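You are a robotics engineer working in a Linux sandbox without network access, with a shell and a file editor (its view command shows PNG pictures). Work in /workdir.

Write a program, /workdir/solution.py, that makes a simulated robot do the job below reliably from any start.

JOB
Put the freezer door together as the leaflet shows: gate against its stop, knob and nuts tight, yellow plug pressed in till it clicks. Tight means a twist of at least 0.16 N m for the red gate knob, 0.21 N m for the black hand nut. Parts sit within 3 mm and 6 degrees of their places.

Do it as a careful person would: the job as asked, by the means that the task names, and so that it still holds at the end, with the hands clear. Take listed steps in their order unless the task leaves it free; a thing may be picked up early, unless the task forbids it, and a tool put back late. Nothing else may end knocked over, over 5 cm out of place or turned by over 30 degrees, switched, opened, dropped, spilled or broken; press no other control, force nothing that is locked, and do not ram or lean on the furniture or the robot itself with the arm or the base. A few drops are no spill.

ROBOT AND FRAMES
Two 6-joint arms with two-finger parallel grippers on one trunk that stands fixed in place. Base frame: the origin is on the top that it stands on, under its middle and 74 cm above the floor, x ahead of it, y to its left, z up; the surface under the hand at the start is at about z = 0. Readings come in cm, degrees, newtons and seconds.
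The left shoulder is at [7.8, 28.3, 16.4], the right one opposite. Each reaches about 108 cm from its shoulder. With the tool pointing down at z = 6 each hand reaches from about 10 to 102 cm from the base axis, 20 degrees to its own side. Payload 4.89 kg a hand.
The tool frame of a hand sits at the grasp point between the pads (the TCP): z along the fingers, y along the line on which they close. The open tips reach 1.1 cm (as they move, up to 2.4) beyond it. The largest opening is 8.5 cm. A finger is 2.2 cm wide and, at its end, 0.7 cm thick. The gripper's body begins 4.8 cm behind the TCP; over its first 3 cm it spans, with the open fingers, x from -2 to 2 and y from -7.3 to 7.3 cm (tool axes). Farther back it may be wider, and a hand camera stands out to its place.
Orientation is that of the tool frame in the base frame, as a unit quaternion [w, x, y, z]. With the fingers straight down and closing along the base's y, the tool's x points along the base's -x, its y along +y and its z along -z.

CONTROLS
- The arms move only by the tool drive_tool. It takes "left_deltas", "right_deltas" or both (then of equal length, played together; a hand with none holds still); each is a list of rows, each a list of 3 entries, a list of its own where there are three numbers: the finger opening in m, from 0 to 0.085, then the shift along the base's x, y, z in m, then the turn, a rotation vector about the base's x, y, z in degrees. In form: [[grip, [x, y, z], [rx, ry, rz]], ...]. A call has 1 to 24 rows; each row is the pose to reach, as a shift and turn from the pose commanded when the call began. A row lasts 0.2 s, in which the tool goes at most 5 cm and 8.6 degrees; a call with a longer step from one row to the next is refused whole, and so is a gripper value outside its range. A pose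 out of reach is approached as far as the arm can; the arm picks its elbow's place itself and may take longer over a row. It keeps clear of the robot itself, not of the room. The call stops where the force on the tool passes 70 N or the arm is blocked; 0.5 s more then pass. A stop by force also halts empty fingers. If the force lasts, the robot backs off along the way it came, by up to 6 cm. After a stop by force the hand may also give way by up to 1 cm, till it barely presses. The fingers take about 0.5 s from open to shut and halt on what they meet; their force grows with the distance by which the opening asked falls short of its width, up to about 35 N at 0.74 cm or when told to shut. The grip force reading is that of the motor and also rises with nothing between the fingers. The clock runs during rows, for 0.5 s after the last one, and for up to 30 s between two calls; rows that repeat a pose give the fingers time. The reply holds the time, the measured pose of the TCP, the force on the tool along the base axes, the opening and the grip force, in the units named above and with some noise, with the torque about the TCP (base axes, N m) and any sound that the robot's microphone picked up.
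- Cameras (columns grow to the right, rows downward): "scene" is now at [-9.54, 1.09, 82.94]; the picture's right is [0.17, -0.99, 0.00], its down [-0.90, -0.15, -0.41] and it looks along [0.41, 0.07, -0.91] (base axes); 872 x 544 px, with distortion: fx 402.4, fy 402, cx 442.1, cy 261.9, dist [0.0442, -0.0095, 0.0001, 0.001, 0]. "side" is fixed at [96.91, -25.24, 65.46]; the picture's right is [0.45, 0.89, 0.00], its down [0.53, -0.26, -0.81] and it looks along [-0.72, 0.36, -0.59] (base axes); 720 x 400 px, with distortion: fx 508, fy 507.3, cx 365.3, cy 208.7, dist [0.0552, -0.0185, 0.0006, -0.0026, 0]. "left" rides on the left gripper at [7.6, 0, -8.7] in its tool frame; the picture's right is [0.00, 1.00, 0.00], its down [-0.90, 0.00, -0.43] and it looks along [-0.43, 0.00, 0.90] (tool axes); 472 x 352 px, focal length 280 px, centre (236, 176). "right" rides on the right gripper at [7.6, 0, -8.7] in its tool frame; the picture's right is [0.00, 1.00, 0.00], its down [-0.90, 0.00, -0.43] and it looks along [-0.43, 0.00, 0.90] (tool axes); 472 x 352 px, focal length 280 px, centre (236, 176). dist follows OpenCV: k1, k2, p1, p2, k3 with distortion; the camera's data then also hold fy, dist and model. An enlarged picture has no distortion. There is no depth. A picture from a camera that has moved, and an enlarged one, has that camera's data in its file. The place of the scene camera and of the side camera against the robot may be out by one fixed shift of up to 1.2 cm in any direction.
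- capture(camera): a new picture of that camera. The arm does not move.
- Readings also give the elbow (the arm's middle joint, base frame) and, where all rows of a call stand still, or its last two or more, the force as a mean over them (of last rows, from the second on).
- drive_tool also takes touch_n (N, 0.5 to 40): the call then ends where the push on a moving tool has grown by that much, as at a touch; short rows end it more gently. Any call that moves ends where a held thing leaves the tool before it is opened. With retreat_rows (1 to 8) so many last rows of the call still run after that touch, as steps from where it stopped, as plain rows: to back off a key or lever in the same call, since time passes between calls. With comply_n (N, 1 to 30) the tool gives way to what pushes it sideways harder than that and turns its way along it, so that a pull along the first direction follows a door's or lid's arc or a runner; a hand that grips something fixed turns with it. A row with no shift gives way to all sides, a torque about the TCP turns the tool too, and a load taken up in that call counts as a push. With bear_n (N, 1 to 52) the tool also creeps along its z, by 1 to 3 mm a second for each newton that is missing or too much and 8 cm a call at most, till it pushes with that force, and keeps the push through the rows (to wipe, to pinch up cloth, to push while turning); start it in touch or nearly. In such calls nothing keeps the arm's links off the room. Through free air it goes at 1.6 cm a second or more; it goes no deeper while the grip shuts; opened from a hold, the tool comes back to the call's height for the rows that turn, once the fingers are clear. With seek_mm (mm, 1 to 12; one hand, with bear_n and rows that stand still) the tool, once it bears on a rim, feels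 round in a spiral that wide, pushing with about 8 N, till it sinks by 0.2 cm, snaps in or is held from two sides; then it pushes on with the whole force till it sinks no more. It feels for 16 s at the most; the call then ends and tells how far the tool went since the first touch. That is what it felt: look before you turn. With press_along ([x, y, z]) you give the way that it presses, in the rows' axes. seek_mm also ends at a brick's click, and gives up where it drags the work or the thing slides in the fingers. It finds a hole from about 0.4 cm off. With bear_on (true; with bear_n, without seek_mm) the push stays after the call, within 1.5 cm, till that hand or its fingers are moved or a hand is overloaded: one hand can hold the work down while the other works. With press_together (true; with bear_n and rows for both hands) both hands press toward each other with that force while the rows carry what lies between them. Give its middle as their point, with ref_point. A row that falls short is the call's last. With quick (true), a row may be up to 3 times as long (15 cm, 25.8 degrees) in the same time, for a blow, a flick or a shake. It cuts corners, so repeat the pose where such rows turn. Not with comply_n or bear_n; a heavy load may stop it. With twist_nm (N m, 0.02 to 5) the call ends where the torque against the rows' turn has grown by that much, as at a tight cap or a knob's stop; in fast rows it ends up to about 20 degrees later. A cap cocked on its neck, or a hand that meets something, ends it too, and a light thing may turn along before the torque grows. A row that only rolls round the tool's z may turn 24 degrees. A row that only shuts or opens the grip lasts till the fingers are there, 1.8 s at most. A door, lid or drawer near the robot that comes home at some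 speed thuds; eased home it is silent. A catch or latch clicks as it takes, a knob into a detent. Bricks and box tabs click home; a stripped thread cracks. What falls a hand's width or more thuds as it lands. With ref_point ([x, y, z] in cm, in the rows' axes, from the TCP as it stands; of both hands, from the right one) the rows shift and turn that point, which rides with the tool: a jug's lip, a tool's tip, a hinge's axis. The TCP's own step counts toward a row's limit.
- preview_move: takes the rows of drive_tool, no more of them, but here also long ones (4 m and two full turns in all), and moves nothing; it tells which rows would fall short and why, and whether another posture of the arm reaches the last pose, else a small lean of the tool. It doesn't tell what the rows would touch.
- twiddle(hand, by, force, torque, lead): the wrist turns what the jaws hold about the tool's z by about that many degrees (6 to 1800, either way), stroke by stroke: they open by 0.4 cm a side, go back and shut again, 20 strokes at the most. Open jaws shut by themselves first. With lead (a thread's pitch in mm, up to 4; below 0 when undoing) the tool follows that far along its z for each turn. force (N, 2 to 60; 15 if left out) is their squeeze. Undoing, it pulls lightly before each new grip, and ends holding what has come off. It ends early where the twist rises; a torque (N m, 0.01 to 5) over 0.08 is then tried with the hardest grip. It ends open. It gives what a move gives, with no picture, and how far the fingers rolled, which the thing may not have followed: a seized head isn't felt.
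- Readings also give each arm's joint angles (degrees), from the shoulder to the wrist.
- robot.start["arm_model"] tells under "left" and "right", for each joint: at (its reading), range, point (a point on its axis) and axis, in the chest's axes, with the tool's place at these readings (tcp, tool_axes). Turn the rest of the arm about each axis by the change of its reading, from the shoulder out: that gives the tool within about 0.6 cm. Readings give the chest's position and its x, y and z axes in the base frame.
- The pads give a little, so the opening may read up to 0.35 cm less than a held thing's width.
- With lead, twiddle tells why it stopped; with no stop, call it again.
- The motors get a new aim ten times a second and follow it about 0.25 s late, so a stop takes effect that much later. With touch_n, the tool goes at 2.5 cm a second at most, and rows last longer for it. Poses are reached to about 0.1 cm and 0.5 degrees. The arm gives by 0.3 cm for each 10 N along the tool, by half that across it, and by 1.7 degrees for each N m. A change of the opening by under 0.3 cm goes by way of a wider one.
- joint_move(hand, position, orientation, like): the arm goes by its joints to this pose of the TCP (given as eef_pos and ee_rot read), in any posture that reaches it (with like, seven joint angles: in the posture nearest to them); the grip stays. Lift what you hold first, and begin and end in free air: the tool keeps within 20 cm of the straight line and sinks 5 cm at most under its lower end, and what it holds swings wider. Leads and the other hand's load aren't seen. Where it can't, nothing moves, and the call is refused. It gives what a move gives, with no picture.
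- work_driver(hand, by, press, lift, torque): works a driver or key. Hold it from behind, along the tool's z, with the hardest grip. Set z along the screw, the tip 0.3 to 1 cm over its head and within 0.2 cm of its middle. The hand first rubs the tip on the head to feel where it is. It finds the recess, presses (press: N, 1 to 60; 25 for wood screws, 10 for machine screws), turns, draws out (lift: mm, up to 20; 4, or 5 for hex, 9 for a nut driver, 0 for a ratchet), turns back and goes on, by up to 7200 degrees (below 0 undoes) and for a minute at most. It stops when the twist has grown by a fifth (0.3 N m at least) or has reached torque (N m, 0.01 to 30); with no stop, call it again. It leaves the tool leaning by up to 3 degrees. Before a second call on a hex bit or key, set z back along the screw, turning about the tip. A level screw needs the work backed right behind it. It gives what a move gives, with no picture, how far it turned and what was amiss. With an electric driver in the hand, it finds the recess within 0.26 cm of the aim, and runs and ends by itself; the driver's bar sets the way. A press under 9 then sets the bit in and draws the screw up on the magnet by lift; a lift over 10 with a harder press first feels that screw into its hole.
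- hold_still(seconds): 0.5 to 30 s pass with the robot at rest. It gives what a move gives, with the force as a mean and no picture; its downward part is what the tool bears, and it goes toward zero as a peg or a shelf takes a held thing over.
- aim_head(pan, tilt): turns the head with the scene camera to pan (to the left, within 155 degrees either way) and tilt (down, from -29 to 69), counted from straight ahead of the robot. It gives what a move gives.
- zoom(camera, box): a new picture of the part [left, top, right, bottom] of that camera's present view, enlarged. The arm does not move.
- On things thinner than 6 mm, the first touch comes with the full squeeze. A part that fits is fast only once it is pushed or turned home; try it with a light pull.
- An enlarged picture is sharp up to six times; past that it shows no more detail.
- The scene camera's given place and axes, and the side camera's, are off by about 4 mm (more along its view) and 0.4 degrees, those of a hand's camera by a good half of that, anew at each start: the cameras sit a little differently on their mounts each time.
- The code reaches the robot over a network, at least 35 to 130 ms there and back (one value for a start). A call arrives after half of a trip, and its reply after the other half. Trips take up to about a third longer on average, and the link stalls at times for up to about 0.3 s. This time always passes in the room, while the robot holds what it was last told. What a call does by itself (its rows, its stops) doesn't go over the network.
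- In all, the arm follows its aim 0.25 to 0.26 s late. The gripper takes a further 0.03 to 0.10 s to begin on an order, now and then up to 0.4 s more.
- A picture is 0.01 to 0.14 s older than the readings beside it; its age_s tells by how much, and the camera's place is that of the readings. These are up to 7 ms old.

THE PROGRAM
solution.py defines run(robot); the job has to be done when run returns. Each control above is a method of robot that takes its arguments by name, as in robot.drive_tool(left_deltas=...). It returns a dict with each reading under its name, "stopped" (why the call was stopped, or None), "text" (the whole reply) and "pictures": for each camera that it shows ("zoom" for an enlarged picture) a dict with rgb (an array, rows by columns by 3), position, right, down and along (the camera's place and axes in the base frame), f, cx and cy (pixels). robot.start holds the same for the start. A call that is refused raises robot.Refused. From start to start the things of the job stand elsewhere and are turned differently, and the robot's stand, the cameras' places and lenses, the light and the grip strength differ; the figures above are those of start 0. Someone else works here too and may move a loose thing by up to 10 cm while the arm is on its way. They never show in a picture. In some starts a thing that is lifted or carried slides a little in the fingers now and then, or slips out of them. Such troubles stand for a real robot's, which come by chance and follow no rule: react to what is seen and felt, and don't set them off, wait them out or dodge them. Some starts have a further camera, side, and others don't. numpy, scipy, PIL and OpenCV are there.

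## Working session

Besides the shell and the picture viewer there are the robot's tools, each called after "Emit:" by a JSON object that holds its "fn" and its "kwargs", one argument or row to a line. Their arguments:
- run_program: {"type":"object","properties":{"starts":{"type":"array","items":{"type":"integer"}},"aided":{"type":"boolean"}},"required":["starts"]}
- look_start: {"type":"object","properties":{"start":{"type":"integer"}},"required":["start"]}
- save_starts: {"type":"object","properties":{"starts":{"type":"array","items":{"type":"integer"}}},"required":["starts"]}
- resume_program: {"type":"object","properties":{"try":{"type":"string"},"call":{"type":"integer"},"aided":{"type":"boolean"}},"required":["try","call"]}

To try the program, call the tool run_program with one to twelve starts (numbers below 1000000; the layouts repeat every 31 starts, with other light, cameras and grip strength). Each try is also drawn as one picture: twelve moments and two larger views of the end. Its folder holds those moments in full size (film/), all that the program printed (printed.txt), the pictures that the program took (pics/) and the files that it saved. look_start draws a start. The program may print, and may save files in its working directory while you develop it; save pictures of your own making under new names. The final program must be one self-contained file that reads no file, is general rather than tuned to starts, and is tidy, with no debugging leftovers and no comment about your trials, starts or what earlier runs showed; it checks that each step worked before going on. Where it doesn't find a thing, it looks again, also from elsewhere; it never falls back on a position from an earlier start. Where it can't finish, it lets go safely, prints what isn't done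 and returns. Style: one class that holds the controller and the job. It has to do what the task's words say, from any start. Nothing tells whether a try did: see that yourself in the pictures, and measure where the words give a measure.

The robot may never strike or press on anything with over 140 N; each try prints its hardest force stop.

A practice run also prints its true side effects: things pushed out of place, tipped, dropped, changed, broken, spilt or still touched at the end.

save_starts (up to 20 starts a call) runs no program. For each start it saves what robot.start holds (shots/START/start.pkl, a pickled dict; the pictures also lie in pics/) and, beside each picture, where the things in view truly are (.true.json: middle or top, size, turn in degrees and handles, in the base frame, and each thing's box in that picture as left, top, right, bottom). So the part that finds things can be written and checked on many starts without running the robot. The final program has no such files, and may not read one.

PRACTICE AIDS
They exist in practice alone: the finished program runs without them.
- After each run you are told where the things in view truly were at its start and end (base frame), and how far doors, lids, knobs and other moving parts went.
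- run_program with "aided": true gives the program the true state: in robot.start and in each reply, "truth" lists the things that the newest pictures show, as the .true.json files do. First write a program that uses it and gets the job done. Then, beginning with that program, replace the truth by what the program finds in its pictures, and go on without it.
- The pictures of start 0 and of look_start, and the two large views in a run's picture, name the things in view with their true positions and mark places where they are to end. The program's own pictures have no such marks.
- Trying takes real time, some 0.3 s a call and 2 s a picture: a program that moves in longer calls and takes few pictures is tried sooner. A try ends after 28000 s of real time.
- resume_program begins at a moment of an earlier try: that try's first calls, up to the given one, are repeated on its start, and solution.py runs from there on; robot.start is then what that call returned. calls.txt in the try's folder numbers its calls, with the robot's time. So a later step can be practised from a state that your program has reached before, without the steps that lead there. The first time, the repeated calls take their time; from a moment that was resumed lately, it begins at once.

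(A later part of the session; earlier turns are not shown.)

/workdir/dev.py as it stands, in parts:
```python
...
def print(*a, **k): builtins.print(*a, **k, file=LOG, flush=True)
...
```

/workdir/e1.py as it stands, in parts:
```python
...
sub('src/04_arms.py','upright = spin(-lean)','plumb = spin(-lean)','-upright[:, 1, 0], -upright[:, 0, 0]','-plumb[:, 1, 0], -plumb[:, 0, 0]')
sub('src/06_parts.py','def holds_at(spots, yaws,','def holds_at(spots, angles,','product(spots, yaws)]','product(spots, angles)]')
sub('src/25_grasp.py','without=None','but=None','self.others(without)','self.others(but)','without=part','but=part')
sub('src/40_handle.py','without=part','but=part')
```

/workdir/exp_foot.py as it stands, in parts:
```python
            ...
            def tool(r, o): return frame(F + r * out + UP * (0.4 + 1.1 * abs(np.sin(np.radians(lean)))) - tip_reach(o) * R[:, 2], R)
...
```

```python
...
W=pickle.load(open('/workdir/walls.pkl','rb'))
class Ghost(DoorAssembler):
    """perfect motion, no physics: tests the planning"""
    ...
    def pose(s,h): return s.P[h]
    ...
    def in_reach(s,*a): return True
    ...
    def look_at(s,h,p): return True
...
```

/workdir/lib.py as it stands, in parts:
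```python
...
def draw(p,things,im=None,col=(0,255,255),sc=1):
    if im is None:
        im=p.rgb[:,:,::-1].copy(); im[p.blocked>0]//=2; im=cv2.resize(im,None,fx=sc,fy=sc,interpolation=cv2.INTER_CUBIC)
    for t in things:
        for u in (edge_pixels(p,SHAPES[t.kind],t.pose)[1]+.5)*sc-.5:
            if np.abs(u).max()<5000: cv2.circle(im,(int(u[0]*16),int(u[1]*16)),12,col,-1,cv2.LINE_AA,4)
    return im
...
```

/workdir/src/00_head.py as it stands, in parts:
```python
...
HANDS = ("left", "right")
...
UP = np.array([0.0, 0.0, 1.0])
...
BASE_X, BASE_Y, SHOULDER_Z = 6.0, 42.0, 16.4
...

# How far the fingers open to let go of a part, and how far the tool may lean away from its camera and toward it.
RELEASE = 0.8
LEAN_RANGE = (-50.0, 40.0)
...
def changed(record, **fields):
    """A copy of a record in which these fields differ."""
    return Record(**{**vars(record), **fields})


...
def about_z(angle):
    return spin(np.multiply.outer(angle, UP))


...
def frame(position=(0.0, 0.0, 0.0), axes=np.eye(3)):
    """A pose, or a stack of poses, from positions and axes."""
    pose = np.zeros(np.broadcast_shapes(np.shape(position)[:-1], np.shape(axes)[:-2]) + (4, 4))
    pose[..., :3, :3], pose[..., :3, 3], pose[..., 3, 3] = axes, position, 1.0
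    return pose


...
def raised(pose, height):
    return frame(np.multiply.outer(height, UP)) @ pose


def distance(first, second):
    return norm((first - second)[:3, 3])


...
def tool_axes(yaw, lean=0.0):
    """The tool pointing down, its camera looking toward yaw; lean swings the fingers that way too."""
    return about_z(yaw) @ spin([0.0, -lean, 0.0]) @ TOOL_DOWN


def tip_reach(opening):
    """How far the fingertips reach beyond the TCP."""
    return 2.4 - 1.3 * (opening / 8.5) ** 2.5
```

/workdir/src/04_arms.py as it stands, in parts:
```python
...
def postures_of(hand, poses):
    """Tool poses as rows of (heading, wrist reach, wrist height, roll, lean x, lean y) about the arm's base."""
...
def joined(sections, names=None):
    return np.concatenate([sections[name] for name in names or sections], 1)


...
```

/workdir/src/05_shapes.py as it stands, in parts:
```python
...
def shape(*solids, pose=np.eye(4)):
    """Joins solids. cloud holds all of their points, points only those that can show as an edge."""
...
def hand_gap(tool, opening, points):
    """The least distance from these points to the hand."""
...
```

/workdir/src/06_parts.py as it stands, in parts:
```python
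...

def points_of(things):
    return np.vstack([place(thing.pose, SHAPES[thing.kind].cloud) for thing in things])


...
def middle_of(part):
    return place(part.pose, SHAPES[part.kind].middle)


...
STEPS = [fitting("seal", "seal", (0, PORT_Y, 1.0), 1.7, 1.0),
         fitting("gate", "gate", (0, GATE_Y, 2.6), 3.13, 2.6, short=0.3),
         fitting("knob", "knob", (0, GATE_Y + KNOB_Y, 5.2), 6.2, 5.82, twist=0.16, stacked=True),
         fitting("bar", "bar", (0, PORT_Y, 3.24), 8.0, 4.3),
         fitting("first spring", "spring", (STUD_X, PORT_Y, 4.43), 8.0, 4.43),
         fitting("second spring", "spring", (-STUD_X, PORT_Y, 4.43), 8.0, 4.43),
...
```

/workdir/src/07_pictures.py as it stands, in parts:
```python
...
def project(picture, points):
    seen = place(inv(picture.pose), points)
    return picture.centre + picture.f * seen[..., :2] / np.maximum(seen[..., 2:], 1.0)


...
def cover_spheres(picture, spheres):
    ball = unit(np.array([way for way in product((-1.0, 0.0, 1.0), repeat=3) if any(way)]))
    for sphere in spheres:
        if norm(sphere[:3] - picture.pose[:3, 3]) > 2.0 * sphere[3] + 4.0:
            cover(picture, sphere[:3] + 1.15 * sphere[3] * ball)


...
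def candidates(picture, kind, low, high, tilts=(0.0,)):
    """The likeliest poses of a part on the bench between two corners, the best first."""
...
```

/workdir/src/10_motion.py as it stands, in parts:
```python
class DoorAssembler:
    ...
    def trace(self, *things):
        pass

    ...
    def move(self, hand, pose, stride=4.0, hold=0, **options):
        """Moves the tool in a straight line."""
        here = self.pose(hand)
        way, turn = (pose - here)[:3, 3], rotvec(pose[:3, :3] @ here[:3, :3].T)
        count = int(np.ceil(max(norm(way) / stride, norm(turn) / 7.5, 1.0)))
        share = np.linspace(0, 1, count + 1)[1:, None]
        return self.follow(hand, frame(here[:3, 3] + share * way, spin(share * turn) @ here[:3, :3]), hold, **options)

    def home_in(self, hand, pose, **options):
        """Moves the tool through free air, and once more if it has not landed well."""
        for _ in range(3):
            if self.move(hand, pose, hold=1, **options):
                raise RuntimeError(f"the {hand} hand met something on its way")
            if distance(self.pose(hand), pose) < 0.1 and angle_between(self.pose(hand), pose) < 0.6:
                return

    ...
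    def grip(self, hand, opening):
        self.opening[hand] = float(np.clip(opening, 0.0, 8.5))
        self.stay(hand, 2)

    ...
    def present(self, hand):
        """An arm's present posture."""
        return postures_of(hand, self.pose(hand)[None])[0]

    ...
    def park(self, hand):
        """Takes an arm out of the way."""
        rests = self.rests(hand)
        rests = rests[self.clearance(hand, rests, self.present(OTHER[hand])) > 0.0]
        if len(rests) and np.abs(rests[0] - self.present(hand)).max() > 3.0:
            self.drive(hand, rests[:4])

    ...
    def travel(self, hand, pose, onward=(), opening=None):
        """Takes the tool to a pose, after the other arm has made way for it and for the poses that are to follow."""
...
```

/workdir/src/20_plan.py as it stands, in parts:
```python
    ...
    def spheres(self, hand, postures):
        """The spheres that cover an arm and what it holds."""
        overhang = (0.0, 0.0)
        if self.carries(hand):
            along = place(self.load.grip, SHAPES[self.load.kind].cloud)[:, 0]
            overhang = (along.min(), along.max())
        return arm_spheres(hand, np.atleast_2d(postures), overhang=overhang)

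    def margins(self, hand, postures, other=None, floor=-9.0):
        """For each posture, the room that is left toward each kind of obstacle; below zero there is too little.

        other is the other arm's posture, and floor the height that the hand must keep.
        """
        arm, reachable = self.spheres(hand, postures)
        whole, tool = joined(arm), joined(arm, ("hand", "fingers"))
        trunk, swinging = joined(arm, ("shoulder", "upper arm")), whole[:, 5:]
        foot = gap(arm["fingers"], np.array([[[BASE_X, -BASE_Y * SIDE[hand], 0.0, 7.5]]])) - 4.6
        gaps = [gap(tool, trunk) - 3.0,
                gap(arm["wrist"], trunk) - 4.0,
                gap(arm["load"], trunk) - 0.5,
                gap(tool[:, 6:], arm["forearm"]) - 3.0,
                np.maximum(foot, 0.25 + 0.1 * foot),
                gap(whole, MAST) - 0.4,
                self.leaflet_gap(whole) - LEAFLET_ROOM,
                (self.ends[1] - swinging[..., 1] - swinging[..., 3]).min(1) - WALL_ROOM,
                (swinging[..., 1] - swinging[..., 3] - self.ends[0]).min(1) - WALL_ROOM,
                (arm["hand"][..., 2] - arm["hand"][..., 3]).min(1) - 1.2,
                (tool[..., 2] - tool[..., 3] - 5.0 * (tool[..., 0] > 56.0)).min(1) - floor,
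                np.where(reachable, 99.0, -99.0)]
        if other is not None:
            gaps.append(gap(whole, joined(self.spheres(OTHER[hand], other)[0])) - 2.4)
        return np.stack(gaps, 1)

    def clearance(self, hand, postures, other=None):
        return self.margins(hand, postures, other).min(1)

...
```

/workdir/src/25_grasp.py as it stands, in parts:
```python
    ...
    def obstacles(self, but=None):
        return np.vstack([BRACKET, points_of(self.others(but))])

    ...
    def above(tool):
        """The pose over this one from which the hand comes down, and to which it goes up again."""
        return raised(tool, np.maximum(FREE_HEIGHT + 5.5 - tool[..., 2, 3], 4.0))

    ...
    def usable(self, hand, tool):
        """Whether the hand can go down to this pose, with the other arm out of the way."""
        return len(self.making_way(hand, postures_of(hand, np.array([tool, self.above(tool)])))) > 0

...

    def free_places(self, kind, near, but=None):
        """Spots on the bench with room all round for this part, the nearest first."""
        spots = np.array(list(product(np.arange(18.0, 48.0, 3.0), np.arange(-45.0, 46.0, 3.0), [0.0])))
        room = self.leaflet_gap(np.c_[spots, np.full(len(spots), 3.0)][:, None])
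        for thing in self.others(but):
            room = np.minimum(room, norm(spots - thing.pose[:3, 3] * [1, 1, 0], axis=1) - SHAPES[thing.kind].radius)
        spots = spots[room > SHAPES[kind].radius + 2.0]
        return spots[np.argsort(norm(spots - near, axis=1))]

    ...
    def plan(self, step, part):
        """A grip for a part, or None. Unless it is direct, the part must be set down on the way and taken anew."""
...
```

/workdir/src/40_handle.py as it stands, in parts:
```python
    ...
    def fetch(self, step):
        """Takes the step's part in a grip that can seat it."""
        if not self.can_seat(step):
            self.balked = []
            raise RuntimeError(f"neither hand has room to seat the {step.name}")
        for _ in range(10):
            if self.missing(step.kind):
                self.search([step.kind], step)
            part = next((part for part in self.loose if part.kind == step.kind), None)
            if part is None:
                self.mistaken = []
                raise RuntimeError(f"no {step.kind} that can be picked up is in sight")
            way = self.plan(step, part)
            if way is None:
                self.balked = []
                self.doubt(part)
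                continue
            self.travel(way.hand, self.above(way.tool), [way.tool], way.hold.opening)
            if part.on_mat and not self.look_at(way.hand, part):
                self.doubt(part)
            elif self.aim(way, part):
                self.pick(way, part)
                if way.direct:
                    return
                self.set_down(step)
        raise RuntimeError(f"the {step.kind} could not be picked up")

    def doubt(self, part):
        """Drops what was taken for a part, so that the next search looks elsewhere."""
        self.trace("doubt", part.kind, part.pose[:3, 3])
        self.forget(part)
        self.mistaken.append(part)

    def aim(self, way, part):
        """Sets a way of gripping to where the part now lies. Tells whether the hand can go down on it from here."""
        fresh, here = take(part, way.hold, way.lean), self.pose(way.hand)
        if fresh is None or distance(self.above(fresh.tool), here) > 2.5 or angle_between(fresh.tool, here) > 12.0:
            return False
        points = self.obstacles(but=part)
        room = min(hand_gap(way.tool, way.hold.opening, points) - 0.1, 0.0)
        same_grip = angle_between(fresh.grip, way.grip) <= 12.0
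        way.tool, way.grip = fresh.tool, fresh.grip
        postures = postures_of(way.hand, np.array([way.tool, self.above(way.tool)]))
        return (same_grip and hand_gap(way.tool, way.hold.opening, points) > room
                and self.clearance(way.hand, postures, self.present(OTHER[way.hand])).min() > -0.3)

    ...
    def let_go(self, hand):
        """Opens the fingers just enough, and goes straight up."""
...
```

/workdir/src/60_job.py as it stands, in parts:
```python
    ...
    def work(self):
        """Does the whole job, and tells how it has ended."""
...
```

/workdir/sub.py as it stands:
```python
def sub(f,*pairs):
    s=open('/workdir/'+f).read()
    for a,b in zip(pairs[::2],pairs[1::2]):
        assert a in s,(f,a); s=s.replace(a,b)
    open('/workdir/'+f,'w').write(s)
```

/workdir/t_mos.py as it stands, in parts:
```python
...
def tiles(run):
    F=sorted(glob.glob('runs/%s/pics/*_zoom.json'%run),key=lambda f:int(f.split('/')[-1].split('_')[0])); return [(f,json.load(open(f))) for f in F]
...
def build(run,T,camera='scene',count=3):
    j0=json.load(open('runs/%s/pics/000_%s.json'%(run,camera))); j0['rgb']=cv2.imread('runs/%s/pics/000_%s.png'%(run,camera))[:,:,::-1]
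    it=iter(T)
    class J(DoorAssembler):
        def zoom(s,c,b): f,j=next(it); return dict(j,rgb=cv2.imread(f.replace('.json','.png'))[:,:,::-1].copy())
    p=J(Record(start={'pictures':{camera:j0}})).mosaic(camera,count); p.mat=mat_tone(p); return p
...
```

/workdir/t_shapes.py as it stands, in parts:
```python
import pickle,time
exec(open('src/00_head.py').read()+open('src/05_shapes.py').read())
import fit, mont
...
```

Emit:
{"fn": "run_program", "kwargs": {
  "starts": [52],
  "aided": true
}}

```text
start 52: the program ran to its end; ended at 118 s after 96 calls; force stops 0; side effects: none; picture: runs/048_start52/film.png
truly, at the start (base frame, cm): round steel door plate middle [25.0, 0.2, 4.0], turned -90.0 degrees; red port seal middle [13.6, 27.5, 0.8], turned 123.0 degrees; white slide gate middle [27.5, 27.4, 1.8], turned -105.0 degrees; pressure bar middle [44.5, -27.9, 0.6], turned 86.0 degrees; gate spring middle [44.8, -16.3, 1.0], turned -22.0 degrees; gate spring middle [25.9, -38.6, 1.0], turned 47.0 degrees; steel chute middle [19.6, 17.9, 2.5], turned 179.0 degrees; steel filler neck middle [14.4, -19.5, 2.4], turned 76.0 degrees; black hand nut middle [30.3, -38.6, 0.9], turned -177.0 degrees; black hand nut middle [25.6, -28.5, 0.9], turned 126.0 degrees; red gate knob middle [35.3, 17.6, 1.5], turned -27.0 degrees; yellow filler plug middle [33.4, -23.3, 1.4], turned 176.0 degrees; door leaflet middle [51.8, 8.2, 13.3], turned -91.0 degrees
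truly, at the end (base frame, cm): round steel door plate middle [25.0, 0.2, 4.0], turned -90.0 degrees; red port seal middle [13.6, 27.5, 0.8], turned 123.0 degrees; white slide gate middle [27.5, 27.4, 1.8], turned -105.0 degrees; pressure bar middle [44.5, -27.9, 0.6], turned 86.0 degrees; gate spring middle [44.8, -16.3, 1.0], turned -22.0 degrees; gate spring middle [25.9, -38.6, 1.0], turned 47.0 degrees; steel chute middle [19.6, 17.9, 2.5], turned 179.0 degrees; steel filler neck middle [14.4, -19.5, 2.4], turned 76.0 degrees; black hand nut middle [30.3, -38.6, 0.9], turned -177.0 degrees; black hand nut middle [25.6, -28.5, 0.9], turned 126.0 degrees; red gate knob middle [35.3, 17.6, 1.5], turned -27.0 degrees; yellow filler plug middle [33.4, -23.3, 1.4], turned 176.0 degrees; glove carton middle [63.0, 46.0, 6.0], turned -95.0 degrees; door leaflet middle [51.8, 8.2, 13.3], turned -91.0 degrees
```

```bash
cd /workdir; cut -c1-420 runs/048_start52/log.txt
```

```text
right hand would fall short: row 19, 20, 21, 22, 23, 24 (row 19: the arm would meet the robot's body; short by 0.4 cm and 0.0 degrees; no clear posture reaches the last pose from here)
right -37.0 yaw 0.0 lean -50 other [-59.81  27.94  92.  ] o0.0 rmin 6.5 right hand would fall short: row 19, 20, 21, 22, 23, 24 (row 19: the arm would meet the robot's body; short by o4.5 rmin 6.5 right hand would fall short: row 19, 20, 21, 22, 23, 24 (row 19: the arm would meet the robot's body; short by
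right -37.0 yaw 0.0 lean -30 other [-59.81  27.94  92.  ] o0.0 rmin 6.5 right hand would fall short: row 17, 18, 19, 20, 21, 22, 23, 24 (row 17: the arm would meet the other arm; sho o4.5 rmin 6.5 right hand would fall short: row 17, 18, 19, 20, 21, 22, 23, 24 (row 17: the arm would meet the other arm; sho
right -37.0 yaw 180.0 lean 40 other [-59.85  27.9   92.  ] o0.0 rmin 6.5 right hand would fall short: row 19, 20, 21, 22, 23, 24 (row 19: the arm would meet the robot's body; short by o4.5 rmin 6.5 right hand would fall short: row 18, 19, 20, 21, 22, 23, 24 (row 18: the arm would meet the robot's body; shor
right -37.0 yaw 180.0 lean 20 other [-59.81  27.94  92.  ] o0.0 rmin 6.5 right hand would fall short: row 17, 18, 19, 20, 21, 22, 23, 24 (row 17: the arm would meet the robot's body;  o4.5 rmin 6.5 right hand would fall short: row 17, 18, 19, 20, 21, 22, 23, 24 (row 17: the arm would meet the robot's body; 
right -37.0 yaw 90.0 lean 0 other [-59.81  27.94  92.  ] o0.0 rmin 6.5 right hand would fall short: row 8, 9, 10, 11, 12, 13, 14, 15, 16, 17, 18, 19, 20, 21, 22, 23, 24 (row 8: the  o4.5 rmin 6.5 right hand would fall short: row 6, 7, 8, 9, 10, 11, 12, 13, 14, 15, 16, 17, 18, 19, 20, 21, 22, 23, 24 (row 6
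right -37.0 -127.0 0 no room
right 0.0 0.0 -50 no room
right 0.0 0.0 -30 no room
right 0.0 180.0 40 no room
right 0.0 180.0 20 no room
right 0.0 yaw 90.0 lean 0 other [-59.81  27.94  92.  ] o0.0 rmin 6.5 right hand would fall short: row 8, 9, 10, 11, 12, 13, 14, 15, 16, 17, 18, 19, 20, 21, 22, 23, 24 (row 8: the  o4.5 rmin 6.5 right hand would fall short: row 5, 6, 7, 8, 9, 10, 11, 12, 13, 14, 15, 16, 17, 18, 19, 20, 21, 22, 23, 24 (ro
right 0.0 -90.0 0 no room
left -37.0 yaw 0.0 lean -50 other [59.86 27.79 92.01] o0.0 rmin 6.5 left hand would fall short: row 19, 20, 21, 22, 23, 24 (row 19: the arm would meet the robot's body; short by  o4.5 rmin 6.5 left hand would fall short: row 19, 20, 21, 22, 23, 24 (row 19: the arm would meet the robot's body; short by 
left -37.0 yaw 0.0 lean -30 other [59.86 27.79 92.01] o0.0 rmin 6.5 left hand would fall short: row 16, 17, 18, 19, 20, 21, 22, 23, 24 (row 16: the arm would meet the robot's bod o4.5 rmin 6.5 left hand would fall short: row 15, 16, 17, 18, 19, 20, 21, 22, 23, 24 (row 15: the arm would meet the robot's
left -37.0 143.0 40 no room
left -37.0 yaw 180.0 lean 20 other [59.86 27.79 92.01] o0.0 rmin 6.5 left hand would fall short: row 10, 11, 12, 13, 14, 15, 16, 17, 18, 19, 20, 21, 22, 23, 24 (row 10: the arm wo o4.5 rmin 6.5 left hand would fall short: row 9, 10, 11, 12, 13, 14, 15, 16, 17, 18, 19, 20, 21, 22, 23, 24 (row 9: the arm 
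left -37.0 yaw 90.0 lean 0 other [59.86 27.79 92.01] o0.0 rmin 6.5 left hand would fall short: row 1, 2, 3, 4, 5, 6, 7, 8, 9, 10, 11, 12, 13, 14, 15, 16, 17, 18, 19, 20, 21, 22, o4.5 rmin 6.5 left hand would fall short: row 1, 2, 3, 4, 5, 6, 7, 8, 9, 10, 11, 12, 13, 14, 15, 16, 17, 18, 19, 20, 21, 22,
left -37.0 yaw -90.0 lean 0 other [59.86 27.79 92.01] o0.0 rmin 6.5 left hand would fall short: row 1, 2, 3, 4, 5, 6, 7, 8, 9, 10, 11, 12, 13, 14, 15, 16, 17, 18, 19, 20, 21, 22, o4.5 rmin 6.5 left hand would fall short: row 1, 2, 3, 4, 5, 6, 7, 8, 9, 10, 11, 12, 13, 14, 15, 16, 17, 18, 19, 20, 21, 22,
left 0.0 yaw 0.0 lean -50 other [59.86 27.79 92.01] o0.0 rmin 6.5 left hand would fall short: row 19, 20, 21, 22, 23, 24 (row 19: the arm would meet the robot's body; short by  o4.5 rmin 6.5 left hand would fall short: row 20, 21, 22, 23, 24 (row 20: the arm would meet the robot's body; short by 0.8 
left 0.0 yaw 0.0 lean -30 other [59.86 27.79 92.01] o0.0 rmin 6.5 left hand would fall short: row 16, 17, 18, 19, 20, 21, 22, 23, 24 (row 16: the arm would meet the robot's bod o4.5 rmin 6.5 left hand would fall short: row 15, 16, 17, 18, 19, 20, 21, 22, 23, 24 (row 15: the arm would meet the robot's
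left 0.0 180.0 40 no room
left 0.0 yaw 180.0 lean 20 other [59.86 27.79 92.01] o0.0 rmin 6.5 left hand would fall short: row 10, 11, 12, 13, 14, 15, 16, 17, 18, 19, 20, 21, 22, 23, 24 (row 10: the arm wo o4.5 rmin 6.5 left hand would fall short: row 10, 11, 12, 13, 14, 15, 16, 17, 18, 19, 20, 21, 22, 23, 24 (row 10: the arm wo
left 0.0 90.0 0 no room
left 0.0 -90.0 0 no room
```

```bash
cd /workdir; cat t_mos.py; grep -n "def candidates" -A42 src/07_pictures.py; ls runs/037_start46 | head; grep -rn "nut" runs/037_start46/*.txt | head -5 | cut -c1-200
```

```text
from lib import *
def tiles(run):
    F=sorted(glob.glob('runs/%s/pics/*_zoom.json'%run),key=lambda f:int(f.split('/')[-1].split('_')[0])); return [(f,json.load(open(f))) for f in F]
def scenes(run):
    T=[(f,j) for f,j in tiles(run) if j['position'][2]>70]; return [T[i:i+9] for i in range(0,len(T),9)]
def build(run,T,camera='scene',count=3):
    j0=json.load(open('runs/%s/pics/000_%s.json'%(run,camera))); j0['rgb']=cv2.imread('runs/%s/pics/000_%s.png'%(run,camera))[:,:,::-1]
    it=iter(T)
    class J(DoorAssembler):
        def zoom(s,c,b): f,j=next(it); return dict(j,rgb=cv2.imread(f.replace('.json','.png'))[:,:,::-1].copy())
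    p=J(Record(start={'pictures':{camera:j0}})).mosaic(camera,count); p.mat=mat_tone(p); return p
if __name__=='__main__':
  ims=[]
  for run in ('043_start21','043_start26'):
    S=scenes(run); print(run,len(S),[s[0][0][-14:-10] for s in S]); row=[]
    for T in (S[0],S[2]):
        p=build(run,T); row.append(cv2.resize(p.rgb[:,:,::-1],None,fx=.36,fy=.36,interpolation=cv2.INTER_AREA))
    ims.append(np.hstack(row))
  cv2.imwrite('pics/x.png',np.vstack(ims))
333:def candidates(picture, kind, low, high, tilts=(0.0,)):
334-    """The likeliest poses of a part on the bench between two corners, the best first."""
335-    found = []
336-    for tilt in tilts:
337-        rest = Record(kind=kind, pose=resting(kind, tilt))
338-        poses, middle = turned_about(rest.pose, kind, yaws(kind, tilt, 15.0)), middle_of(rest)
339-        rough = [match([picture], kind, frame(seed - middle) @ poses, 0.9 * cell_size(kind) + 1.0, 14)
340-                 for seed in seeds(picture, kind, middle[2], low, high)]
341-        rough = [guess for guess in rough if inside(middle_of(guess), low, high)]
342-        found += [settle(picture, guess, tilt) for guess in distinct(rough, 6)]
343-    return distinct(found, 6)
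344-
345-
346-def headroom(kind, pose, plate):
347-    """How far a part is above the plate or the bench."""
348-    cloud = place(pose, SHAPES[kind].cloud)
349-    return (cloud[:, 2] - PLATE_TOP * (norm((cloud - plate[:3, 3])[:, :2], axis=1) < 11.5)).min()
350-
351-
352-def polish(pictures, kind, pose, plate):
353-    """Shakes a rough pose, ever more finely, into what several pictures show, and keeps it out of the plate."""
354-    radius, random = SHAPES[kind].radius, np.random.default_rng(0)
355-    for spread, detail in ((22.0, 12), (13.0, 16), (8.0, 20), (4.0, 24)):
356-        pitch, detail = min(radius, 3.0) / detail, int(detail * max(radius / 3.0, 1.0))
357-        turns = spin(np.vstack([np.zeros(3), spread * min(3.0 / radius, 1.0) * random.normal(size=(60, 3))]))
358-        poses = [raised(shaken, max(4.0 * pitch - 0.4 - headroom(kind, shaken, plate), 0.0))
359-                 for shaken in turned_about(pose, kind, turns)]
360-        pose = match(pictures, kind, poses, 4.0 * pitch, detail, 3.9 * pitch).pose
361-    pose = fit(pictures, kind, pose, (0.5, 0.5, 0.5, 8.0, 8.0, 8.0), (0.3, 0.2, 0.12)).pose
362-    if kind in REVERSIBLE and tilt_of(pose) > 90.0:
363-        pose = flipped(pose, kind)
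364-    if not PARTS[kind].period:
365-        pose = pose @ frame(axes=about_z(np.degrees(np.arctan2(-pose[2, 0], pose[2, 1]))))
366-    return match(pictures, kind, [pose], 0.0, 28, 0.0)
367-
368-
369-def is_borne(part, plate, points, slack):
370-    """Whether a part rests on the bench, on the plate or on these points, and has not sunk into the plate."""
371-    cloud, lowest = place(part.pose, SHAPES[part.kind].cloud[::5]), headroom(part.kind, part.pose, plate)
372-    return lowest > -0.4 - slack and min(lowest, norm(cloud[:, None] - points, axis=2).min()) < slack
373-
374-
375-def on_plate(pictures, kind, plate, seat, points):
calls.txt
film
film.png
pics
printed.txt
solution.py
runs/037_start46/printed.txt:2:Setback: the fingers did not close on the nut.
runs/037_start46/printed.txt:3:The first nut is tightened to 0.34 N m.
runs/037_start46/printed.txt:4:Setback: the nut is not in sight.
runs/037_start46/printed.txt:5:Setback: the nut is not in sight.
runs/037_start46/printed.txt:6:Setback: the nut is not in sight.
```

```bash
cd /workdir; cat > t_52.py <<'EOF'
from t_mos import *
from ghost import Ghost
import sys
run,lay,kind,pos=sys.argv[1],int(sys.argv[2]),sys.argv[3],np.array(eval(sys.argv[4]),float)
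g=Ghost(lay)
for h in HANDS: g.park(h)
T=tiles(run); S=[(f,j) for f,j in T]
ims=[]; i=0; n=0
while i<len(T)-9 and n<14:
    f,j=T[i]
    if j['position'][2]>70: p=build(run,T[i:i+9]); k=9; cam='scene'
    elif abs(j['f']-538.6)<2 and norm(np.subtract(T[i+3][1]['position'],j['position']))<.2: p=build(run,T[i:i+4],'left',2); k=4; cam='hand'
    else: i+=1; continue
    i+=k; n+=1
    c=project(p,pos).astype(int); h,w=p.rgb.shape[:2]
    if n==1 or not(0<c[0]<w and 0<c[1]<h): continue
    for hand in HANDS: cover_spheres(p,joined(g.spheres(hand,g.present(hand))[0],('shoulder',))[0][:8 if cam=='scene' else 5])
    G=candidates(p,kind,pos[:2]-12,pos[:2]+12,(0.,)); print(f[-14:],cam,p.pose[:3,3],[(round(x.score,2),x.pose[:2,3]) for x in G[:2]])
    r=int(p.f*8/distance(p.pose,frame(pos))); im=cv2.copyMakeBorder(draw(p,[]),r,r,r,r,0)[c[1]:c[1]+2*r,c[0]:c[0]+2*r]
    ims.append(cv2.resize((255*(im/255.)**.7).astype(np.uint8),(330,330)))
cv2.imwrite(f'/tmp/{kind}.png',np.hstack(ims[:5]))
EOF
./py t_52.py 047_start52 21 seal '[13.1,36.6,.8]'
```

```text
/072_zoom.json scene [-8.69 -0.26 83.6 ] [(0.57, array([13.77, 36.38]))]
/085_zoom.json hand [24.76 -9.21 34.65] [(0.3, array([13.19, 36.23]))]
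/091_zoom.json hand [28.56 17.95 34.67] [(0.29, array([13.04, 36.68]))]
/099_zoom.json hand [47.12  1.79 34.43] []
/106_zoom.json hand [47.05 31.93 34.67] [(0.29, array([13.19, 36.63]))]
/152_zoom.json scene [-8.69 -0.26 83.6 ] [(0.59, array([13.77, 36.38]))]
/164_zoom.json hand [24.81 -9.31 34.68] [(0.29, array([13.13, 36.3 ]))]
/170_zoom.json hand [28.48 17.88 34.49] [(0.3, array([13.06, 36.69]))]
```

View /tmp/seal.png

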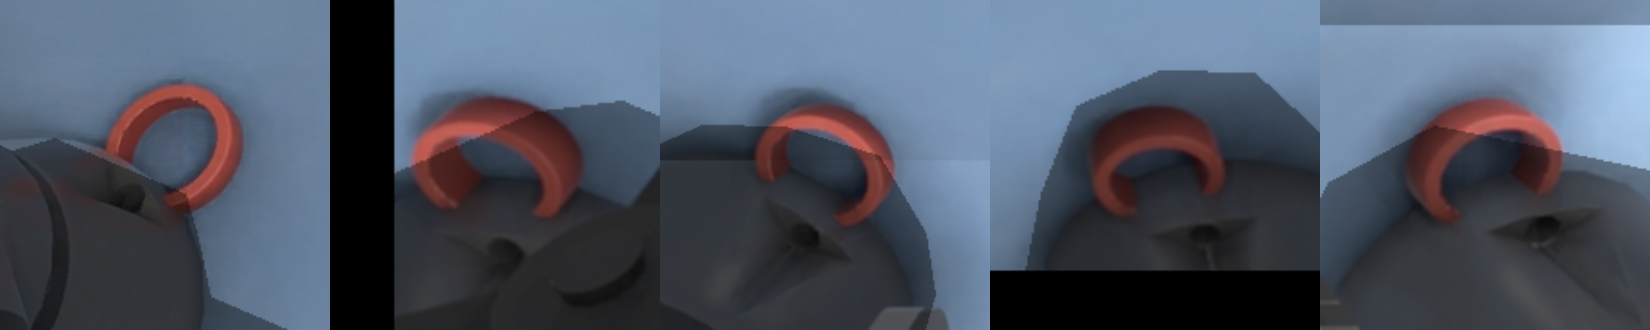

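View /workdir/runs/037_start46/film.png

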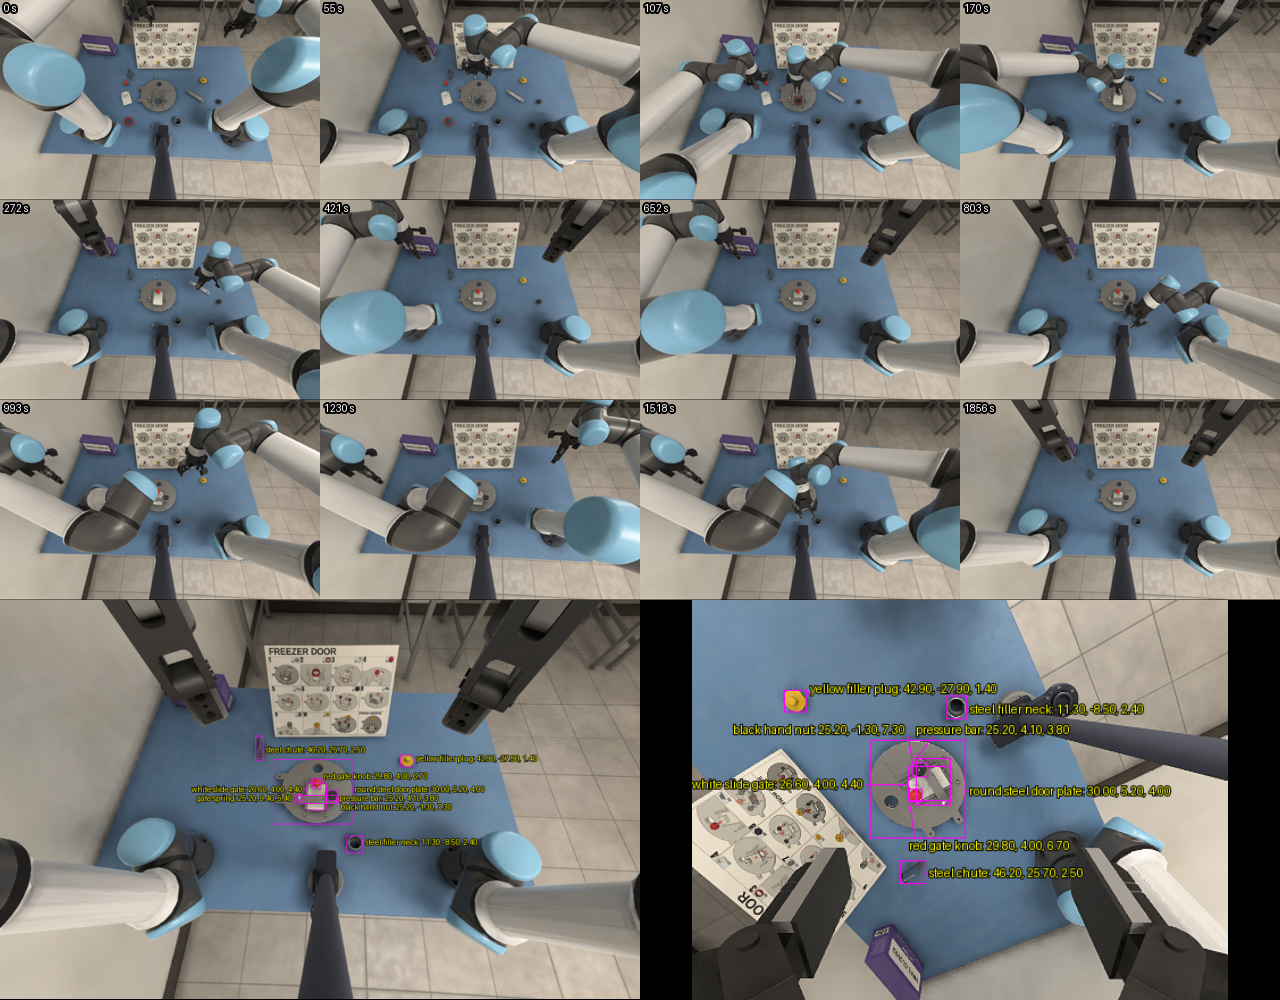

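```bash
cd /workdir; cat > /tmp/p5.py <<'EOF'
import sys,re; sys.path.insert(0,'/workdir')
from sub import sub
sub('src/00_head.py','''# How far the fingers open to let go''','''# How near to an arm's base axis a part may be out of reach from above, and how far it is then drawn out.
BY_THE_FOOT, DRAW = 13.5, 7.5

# How far the fingers open to let go''')
sub('src/06_parts.py','''def points_of(things):''','''def pinch(part, yaw):
    """A way to slide the fingers in low from the side toward yaw: from where, and to which poses, the deepest first."""
    axes, (out, across, _) = tool_axes(yaw, LEAN_RANGE[0]), about_z(yaw).T
    middle = middle_of(part) * [1.0, 1.0, 0.0]
    sides = (points_of([part]) - middle) @ across
    width = np.ptp(sides)
    tcp = middle + (sides.min() + width / 2) * across + 1.15 * UP - tip_reach(width) * axes[:, 2]
    tools = frame(tcp + np.outer(np.linspace(-0.8, 0.25 * width, 8), out), axes)
    return Record(yaw=yaw, width=width, opening=width + 1.4, tool=frame(tcp + DRAW * out, axes), tools=tools)


def points_of(things):''')
sub('src/25_grasp.py','''    def free_places(self''','''    def pinches(self, part):
        """The ways in which the fingers can slide in to a part, if it lies by an arm's foot."""
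        x, y = middle_of(part)[:2] - [BASE_X, np.copysign(BASE_Y, part.pose[1, 3])]
        ways, points = [], self.obstacles(but=part)
        for turn in (0.0, 15.0, -15.0, 30.0, -30.0) if np.hypot(x, y) < BY_THE_FOOT else ():
            way = pinch(part, np.degrees(np.arctan2(y, x)) + turn)
            lane = product(np.linspace(way.tools[0], way.tool, 4), (0.0, way.opening))
            if way.opening < 8.5 and min(hand_gap(tool, opening, points) for tool, opening in lane) > 0.3:
                ways += [changed(way, hand=hand) for hand in HANDS if self.usable(hand, way.tool)]
        return ways

    def free_places(self''')
sub('src/40_handle.py','''                self.balked = []
                self.doubt(part)
                continue
''','''                self.balked = []
                if not self.draw_out(part):
                    self.doubt(part)
                continue
''','''    def aim(self, way, part):''','''    def draw_out(self, part):
        """Pinches a part that lies by an arm's foot, as deep as the robot allows, and slides it onto the open bench.

        Tells whether the part now lies somewhere else.
        """
        ways = self.pinches(part)
        if not ways:
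            return False
        planned = ways[len(self.mistaken) % len(ways)]
        hand = planned.hand
        self.travel(hand, self.above(planned.tool), [planned.tool], planned.opening)
        self.look_at(hand, part)
        way = pinch(part, planned.yaw)
        if distance(way.tool, planned.tool) > 1.5:
            return True
        self.home_in(hand, raised(way.tool, 3.0))
        self.home_in(hand, way.tool, stride=0.4, touch_n=5.0)
        deepest = next((tool for tool in way.tools if self.in_reach(hand, tool[None])), way.tool)
        try:
            self.move(hand, deepest, stride=0.5, hold=1, touch_n=5.0)
            self.grip(hand, 0.6 * way.width - 0.5)
            pinched = self.width(hand) > self.opening[hand] + 0.4
            self.trace("pinched", hand, pinched, self.width(hand), way.width, self.pose(hand)[:3, 3], deepest[:3, 3])
        finally:
            self.move(hand, way.tool, stride=0.6, touch_n=15.0)
            self.let_go(hand)
        if pinched:
            part.pose = way.tool @ inv(deepest) @ part.pose
        return pinched

    def aim(self, way, part):''')
EOF
python3 /tmp/p5.py; ./final.sh; cat > exp_one.py <<'EOF'
def run(robot):
    del STEPS[1:]
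    class D(Dev):
        def review(self): pass
        def persist(self, action, tries): return super().persist(action, min(tries, 3))
        def survey(self):
            STEPS[:] = ALL; super().survey(); del STEPS[1:]
        def draw_out(self, part):
            self.show = True
            try: return super().draw_out(part)
            finally: self.show = False
    D(robot).work()
ALL = list(STEPS)
EOF
./mk.sh exp_one.py; cat > t_pin.py <<'EOF'
from ghost import *
g=Ghost(21); g.ends=W[21]
for h in HANDS: g.park(h)
for kind in ('seal','nut','neck','gate','chute','spring'):
  for a in (-130,-100,-70,-37,0,30,60):
    p=[q for q in g.loose if q.kind==kind][0]; p0=p.pose; p.pose=frame([6,42,0]+9.3*about_z(a)[:,0],about_z(20.))
    print(kind,a,[(w.hand[0],round(w.yaw-a)) for w in g.pinches(p)]); p.pose=p0
EOF
./py t_pin.py
```

```text
unused {None, 'run', '__init__'} 1994 lines
seal -130 [('l', 0), ('l', 15)]
seal -100 [('l', 15), ('l', -30)]
seal -70 [('l', -30)]
seal -37 []
seal 0 [('l', 0), ('l', -15)]
seal 30 []
seal 60 []
nut -130 [('l', 0), ('l', 15)]
nut -100 [('l', 15), ('l', -30)]
nut -70 []
nut -37 []
nut 0 [('l', 0), ('l', -15)]
nut 30 []
nut 60 []
neck -130 [('l', 0), ('l', 15)]
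neck -100 [('l', 15), ('l', -30)]
neck -70 []
neck -37 []
neck 0 [('l', 0), ('l', -15)]
neck 30 []
neck 60 []
gate -130 []
gate -100 []
gate -70 []
gate -37 []
gate 0 []
gate 30 []
gate 60 []
chute -130 [('l', 0), ('l', 15)]
chute -100 [('l', -15), ('l', -30)]
chute -70 []
chute -37 []
chute 0 [('l', 0), ('l', -15)]
chute 30 []
chute 60 []
spring -130 [('l', 0), ('l', 15)]
spring -100 [('l', 15), ('l', -30)]
spring -70 []
spring -37 []
spring 0 [('l', 0), ('l', -15)]
spring 30 []
spring 60 []
```

Emit:
{"fn": "run_program", "kwargs": {
  "starts": [52],
  "aided": true
}}

```text
start 52: the program ran to its end; ended at 102 s after 67 calls; force stops 0; side effects: none; picture: runs/049_start52/film.png
truly, at the start (base frame, cm): round steel door plate middle [25.0, 0.2, 4.0], turned -90.0 degrees; red port seal middle [13.6, 27.5, 0.8], turned 123.0 degrees; white slide gate middle [27.5, 27.4, 1.8], turned -105.0 degrees; pressure bar middle [44.5, -27.9, 0.6], turned 86.0 degrees; gate spring middle [44.8, -16.3, 1.0], turned -22.0 degrees; gate spring middle [25.9, -38.6, 1.0], turned 47.0 degrees; steel chute middle [19.6, 17.9, 2.5], turned 179.0 degrees; steel filler neck middle [14.4, -19.5, 2.4], turned 76.0 degrees; black hand nut middle [30.3, -38.6, 0.9], turned -177.0 degrees; black hand nut middle [25.6, -28.5, 0.9], turned 126.0 degrees; red gate knob middle [35.3, 17.6, 1.5], turned -27.0 degrees; yellow filler plug middle [33.4, -23.3, 1.4], turned 176.0 degrees; door leaflet middle [51.8, 8.2, 13.3], turned -91.0 degrees
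truly, at the end (base frame, cm): round steel door plate middle [25.0, 0.2, 4.0], turned -90.0 degrees; red port seal middle [20.2, -1.1, 1.8], turned 125.0 degrees; white slide gate middle [27.5, 27.4, 1.8], turned -105.0 degrees; pressure bar middle [44.5, -27.9, 0.6], turned 86.0 degrees; gate spring middle [44.8, -16.3, 1.0], turned -22.0 degrees; gate spring middle [25.9, -38.6, 1.0], turned 47.0 degrees; steel chute middle [19.6, 17.9, 2.5], turned 179.0 degrees; steel filler neck middle [14.4, -19.5, 2.4], turned 76.0 degrees; black hand nut middle [30.3, -38.6, 0.9], turned -177.0 degrees; black hand nut middle [25.6, -28.5, 0.9], turned 126.0 degrees; red gate knob middle [35.3, 17.6, 1.5], turned -27.0 degrees; yellow filler plug middle [33.4, -23.3, 1.4], turned 176.0 degrees
```

```bash
cd /workdir; cut -c1-260 runs/049_start52/log.txt | head -80
```

```text
  25 calib   a0.83 [ 0.06  0.15 -0.11]
  39 calib   a0.90 [-0.21  0.14  0.09]
survey ends [-67.  64.] shift [-0.68  0.21] [] [] []
  42 look    s0.88 a0.84 v1.00 [13.69 27.48] err[ 0.09 -0.02 -0.02] yaw0 tilt0
  42 PICK seal right lean0 w0.9 tilt0 
  49 gripped a0.67 [ 0.02  0.   -0.  ] g43 err[-0.01  0.08 -0.12] yaw0 tilt2
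  53 load    a0.68 v0.53 d [-0.    0.    0.01] [0. 0. 0.] w 0.81 err[ 0.03  0.06 -0.08] yaw0 tilt1
  53 plate   a0.96 v0.56 moved [ 0.05 -0.01] 0.10
  58 touched [ 0.04 -0.07  0.39] z1.39 [ 0.4  0.7 -0.1]
  59 sought  [ 0.03 -0.08  0.01] z1.01 [ 0.7  0.8 -0.4] ): it sank and bears again, or is held from two sides; the commanded pose is now t
  65 plate   a0.92 v0.61 moved [-0.01  0.  ] -0.18
  65 inspect seal err[ 0.03  0.09 -0.02] yaw0 tilt0  t98 real112
  65 seated  seal 1 s0.85 a0.92 v1.00 [ 0.11 -0.03  0.  ] tilt0.0
The door is assembled.
```

```bash
cd /workdir; cat > t_pin.py <<'EOF'
from ghost import *
import lib
g=Ghost(21); g.ends=W[21]
for h in HANDS: g.park(h)
G=pinch.__globals__
kind='seal'; p=[q for q in g.loose if q.kind==kind][0]
for a in (-130,-100,-70,-37,0,30,60):
    p.pose=frame([6,42,0]+8.9*about_z(a)[:,0],about_z(20.)); pts=g.obstacles(but=p)
    for D in (7.5,4.5):
        G['DRAW']=D; o=[]
        for t in (0,15,-15,30,-30):
            w=pinch(p,a+t); po=lambda h:postures_of(h,np.array([w.tool,g.above(w.tool)]))
            o.append('%d: %.1f '%(t,min(hand_gap(T,op,pts) for T in np.linspace(w.tools[0],w.tool,4) for op in (0,w.opening)))+' '.join('%s%d/%.1f%s'%(h[0],g.margins(h,po(h)).min(0).argmin(),g.clearance(h,po(h)).min(),'+' if g.usable(h,w.tool) else '') for h in HANDS))
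        print(a,D,' | '.join(o))
    for r in (11,12,13.4):
        p.pose=frame([6,42,0]+r*about_z(a)[:,0]); w=g.plan(STEPS[0],p); print('   plan',r,w and (w.hand,w.lean,w.direct),end='')
    print()
EOF
./py t_pin.py
```

```text
-130 7.5 0: 9.0 l9/1.1+ r5/-5.1 | 15: 9.0 l9/1.1+ r5/-4.8 | -15: 9.0 l7/-1.0 r5/-5.7 | 30: 9.0 l5/-0.5 r11/-99.0 | -30: 9.0 l7/-3.3 r5/-5.2
-130 4.5 0: 9.0 l7/-1.8 r5/-3.2 | 15: 9.0 l7/0.5+ r5/-2.8 | -15: 9.0 l7/-4.0 r5/-4.2 | 30: 9.0 l0/0.5+ r11/-99.0 | -30: 9.0 l7/-6.0 r5/-4.6
   plan 11 ('right', 20.0, False)   plan 12 ('left', -55.0, False)   plan 13.4 ('right', 30.0, False)
-100 7.5 0: 7.1 l5/-2.2 r11/-99.0 | 15: 3.4 l9/1.1+ r11/-99.0 | -15: 9.0 l5/0.2+ r11/-99.0 | 30: -0.1 l9/1.1+ r5/-1.3 | -30: 9.0 l9/1.1+ r5/-3.3
-100 4.5 0: 7.0 l5/0.7+ r11/-99.0 | 15: 3.4 l9/1.1+ r11/-99.0 | -15: 9.0 l9/1.1+ r11/-99.0 | 30: 0.3 l0/0.5+ r5/-1.9 | -30: 9.0 l7/-1.2 r5/-1.8
   plan 11 ('right', 20.0, False)   plan 12 ('left', -50.0, False)   plan 13.4 ('left', -50.0, False)
-70 7.5 0: -1.5 l9/1.1+ r9/1.1+ | 15: -1.6 l9/1.1+ r9/1.1+ | -15: 0.2 l9/1.1+ r5/-3.2 | 30: -1.8 l9/1.1+ r9/1.1+ | -30: 3.0 l5/0.9+ r11/-99.0
-70 4.5 0: -1.4 l9/1.1+ r9/1.1+ | 15: -1.3 l9/1.1+ r4/0.8+ | -15: 0.2 l9/1.1+ r5/-3.3 | 30: -1.3 l0/0.5+ r4/0.3+ | -30: 2.9 l9/1.1+ r11/-99.0
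   plan 11 ('right', 20.0, False)   plan 12 ('left', -50.0, False)   plan 13.4 ('left', -35.0, False)
-37 7.5 0: -0.3 l9/1.1+ r9/1.1+ | 15: -0.3 l9/1.1+ r9/1.1+ | -15: -1.8 l9/1.1+ r9/1.1+ | 30: -0.1 l9/1.1+ r6/0.3+ | -30: -1.7 l9/1.1+ r9/1.1+
-37 4.5 0: 1.6 l9/1.1+ r9/1.1+ | 15: 1.6 l9/1.1+ r4/0.8+ | -15: -0.5 l9/1.1+ r4/0.8+ | 30: 1.1 l0/0.5+ r4/0.3+ | -30: -0.5 l9/1.1+ r4/0.3+
   plan 11 ('left', 40.0, False)   plan 12 ('left', -35.0, False)   plan 13.4 ('left', -35.0, False)
0 7.5 0: 4.8 l9/1.1+ r11/-99.0 | 15: 6.6 l7/-2.5 r11/-99.0 | -15: 2.4 l9/1.1+ r6/-0.9 | 30: 7.8 l7/-6.2 r11/-99.0 | -30: 0.5 l9/1.1+ r6/0.8+
0 4.5 0: 4.8 l9/1.1+ r11/-99.0 | 15: 6.6 l7/-1.2 r11/-99.0 | -15: 2.4 l9/1.1+ r4/0.8+ | 30: 7.8 l7/-4.2 r11/-99.0 | -30: 1.9 l9/1.1+ r4/0.3+
   plan 11 ('left', 40.0, False)   plan 12 ('left', -35.0, False)   plan 13.4 ('left', -35.0, False)
30 7.5 0: 9.0 l7/-8.7 r11/-99.0 | 15: 9.0 l7/-11.6 r11/-99.0 | -15: 9.0 l7/-5.0 r11/-99.0 | 30: 9.0 l7/-16.3 r11/-99.0 | -30: 8.8 l7/-0.5 r11/-99.0
30 4.5 0: 9.0 l7/-6.6 r11/-99.0 | 15: 9.0 l7/-9.5 r11/-99.0 | -15: 9.0 l7/-3.5 r11/-99.0 | 30: 9.0 l7/-13.7 r11/-99.0 | -30: 8.8 l7/0.2+ r11/-99.0
   plan 11 ('left', 40.0, False)   plan 12 ('left', -35.0, False)   plan 13.4 ('left', 40.0, False)
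60 7.5 0: 9.0 l7/-19.5 r11/-99.0 | 15: 9.0 l7/-22.4 r11/-99.0 | -15: 9.0 l7/-14.9 r11/-99.0 | 30: 9.0 l7/-23.4 r11/-99.0 | -30: 9.0 l7/-9.6 r11/-99.0
60 4.5 0: 9.0 l7/-16.9 r11/-99.0 | 15: 9.0 l7/-19.5 r11/-99.0 | -15: 9.0 l7/-12.8 r11/-99.0 | 30: 9.0 l7/-20.4 r11/-99.0 | -30: 9.0 l7/-7.4 r11/-99.0
   plan 11 None   plan 12 None   plan 13.4 None
```

```bash
cd /workdir; cat > /tmp/p6.py <<'EOF'
import sys,re; sys.path.insert(0,'/workdir')
from sub import sub
sub('src/00_head.py','''and how far it is then drawn out.
BY_THE_FOOT, DRAW = 13.5, 7.5''','''and how far it may then be drawn out.
BY_THE_FOOT, DRAWS = 13.5, (4.5, 7.5)''')
sub('src/06_parts.py','def pinch(part, yaw):','def pinch(part, yaw, draw):',
'''    """A way to slide the fingers in low from the side toward yaw: from where, and to which poses, the deepest first."""''',
'''    """A way to slide the fingers in low from so far off toward yaw: its start, and its pinches, the deepest first."""''',
'''    return Record(yaw=yaw, width=width, opening=width + 1.4, tool=frame(tcp + DRAW * out, axes), tools=tools)''',
'''    return Record(yaw=yaw, draw=draw, width=width, opening=width + 1.4, tool=frame(tcp + draw * out, axes), tools=tools)''')
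sub('src/25_grasp.py','''        ways, points = [], self.obstacles(but=part)
        for turn in (0.0, 15.0, -15.0, 30.0, -30.0) if np.hypot(x, y) < BY_THE_FOOT else ():
            way = pinch(part, np.degrees(np.arctan2(y, x)) + turn)
''','''        if np.hypot(x, y) > BY_THE_FOOT:
            return []
        ways, points = [], self.obstacles(but=part)
        for turn, draw in product((0.0, 15.0, -15.0, 30.0, -30.0), DRAWS):
            way = pinch(part, np.degrees(np.arctan2(y, x)) + turn, draw)
''')
sub('src/40_handle.py','pinch(part, planned.yaw)','pinch(part, planned.yaw, planned.draw)')
sub('exp_one.py','''    del STEPS[1:]
    class''','''    robot.start['pictures'] = {c: robot.capture(camera=c)['pictures'][c] for c in ('scene', 'left', 'right')}
    class''','''        def review(self): pass''','''        def review(self): pass
        def missing(self, kind): return sum(s.kind == kind for s in ALL) - sum(p.kind == kind for p in self.loose + self.fitted + ([] if self.load is None else [self.load]))''')
EOF
python3 /tmp/p6.py; ./final.sh; ./mk.sh exp_one.py
```

```text
unused {None, '__init__', 'run'} 1996 lines
```

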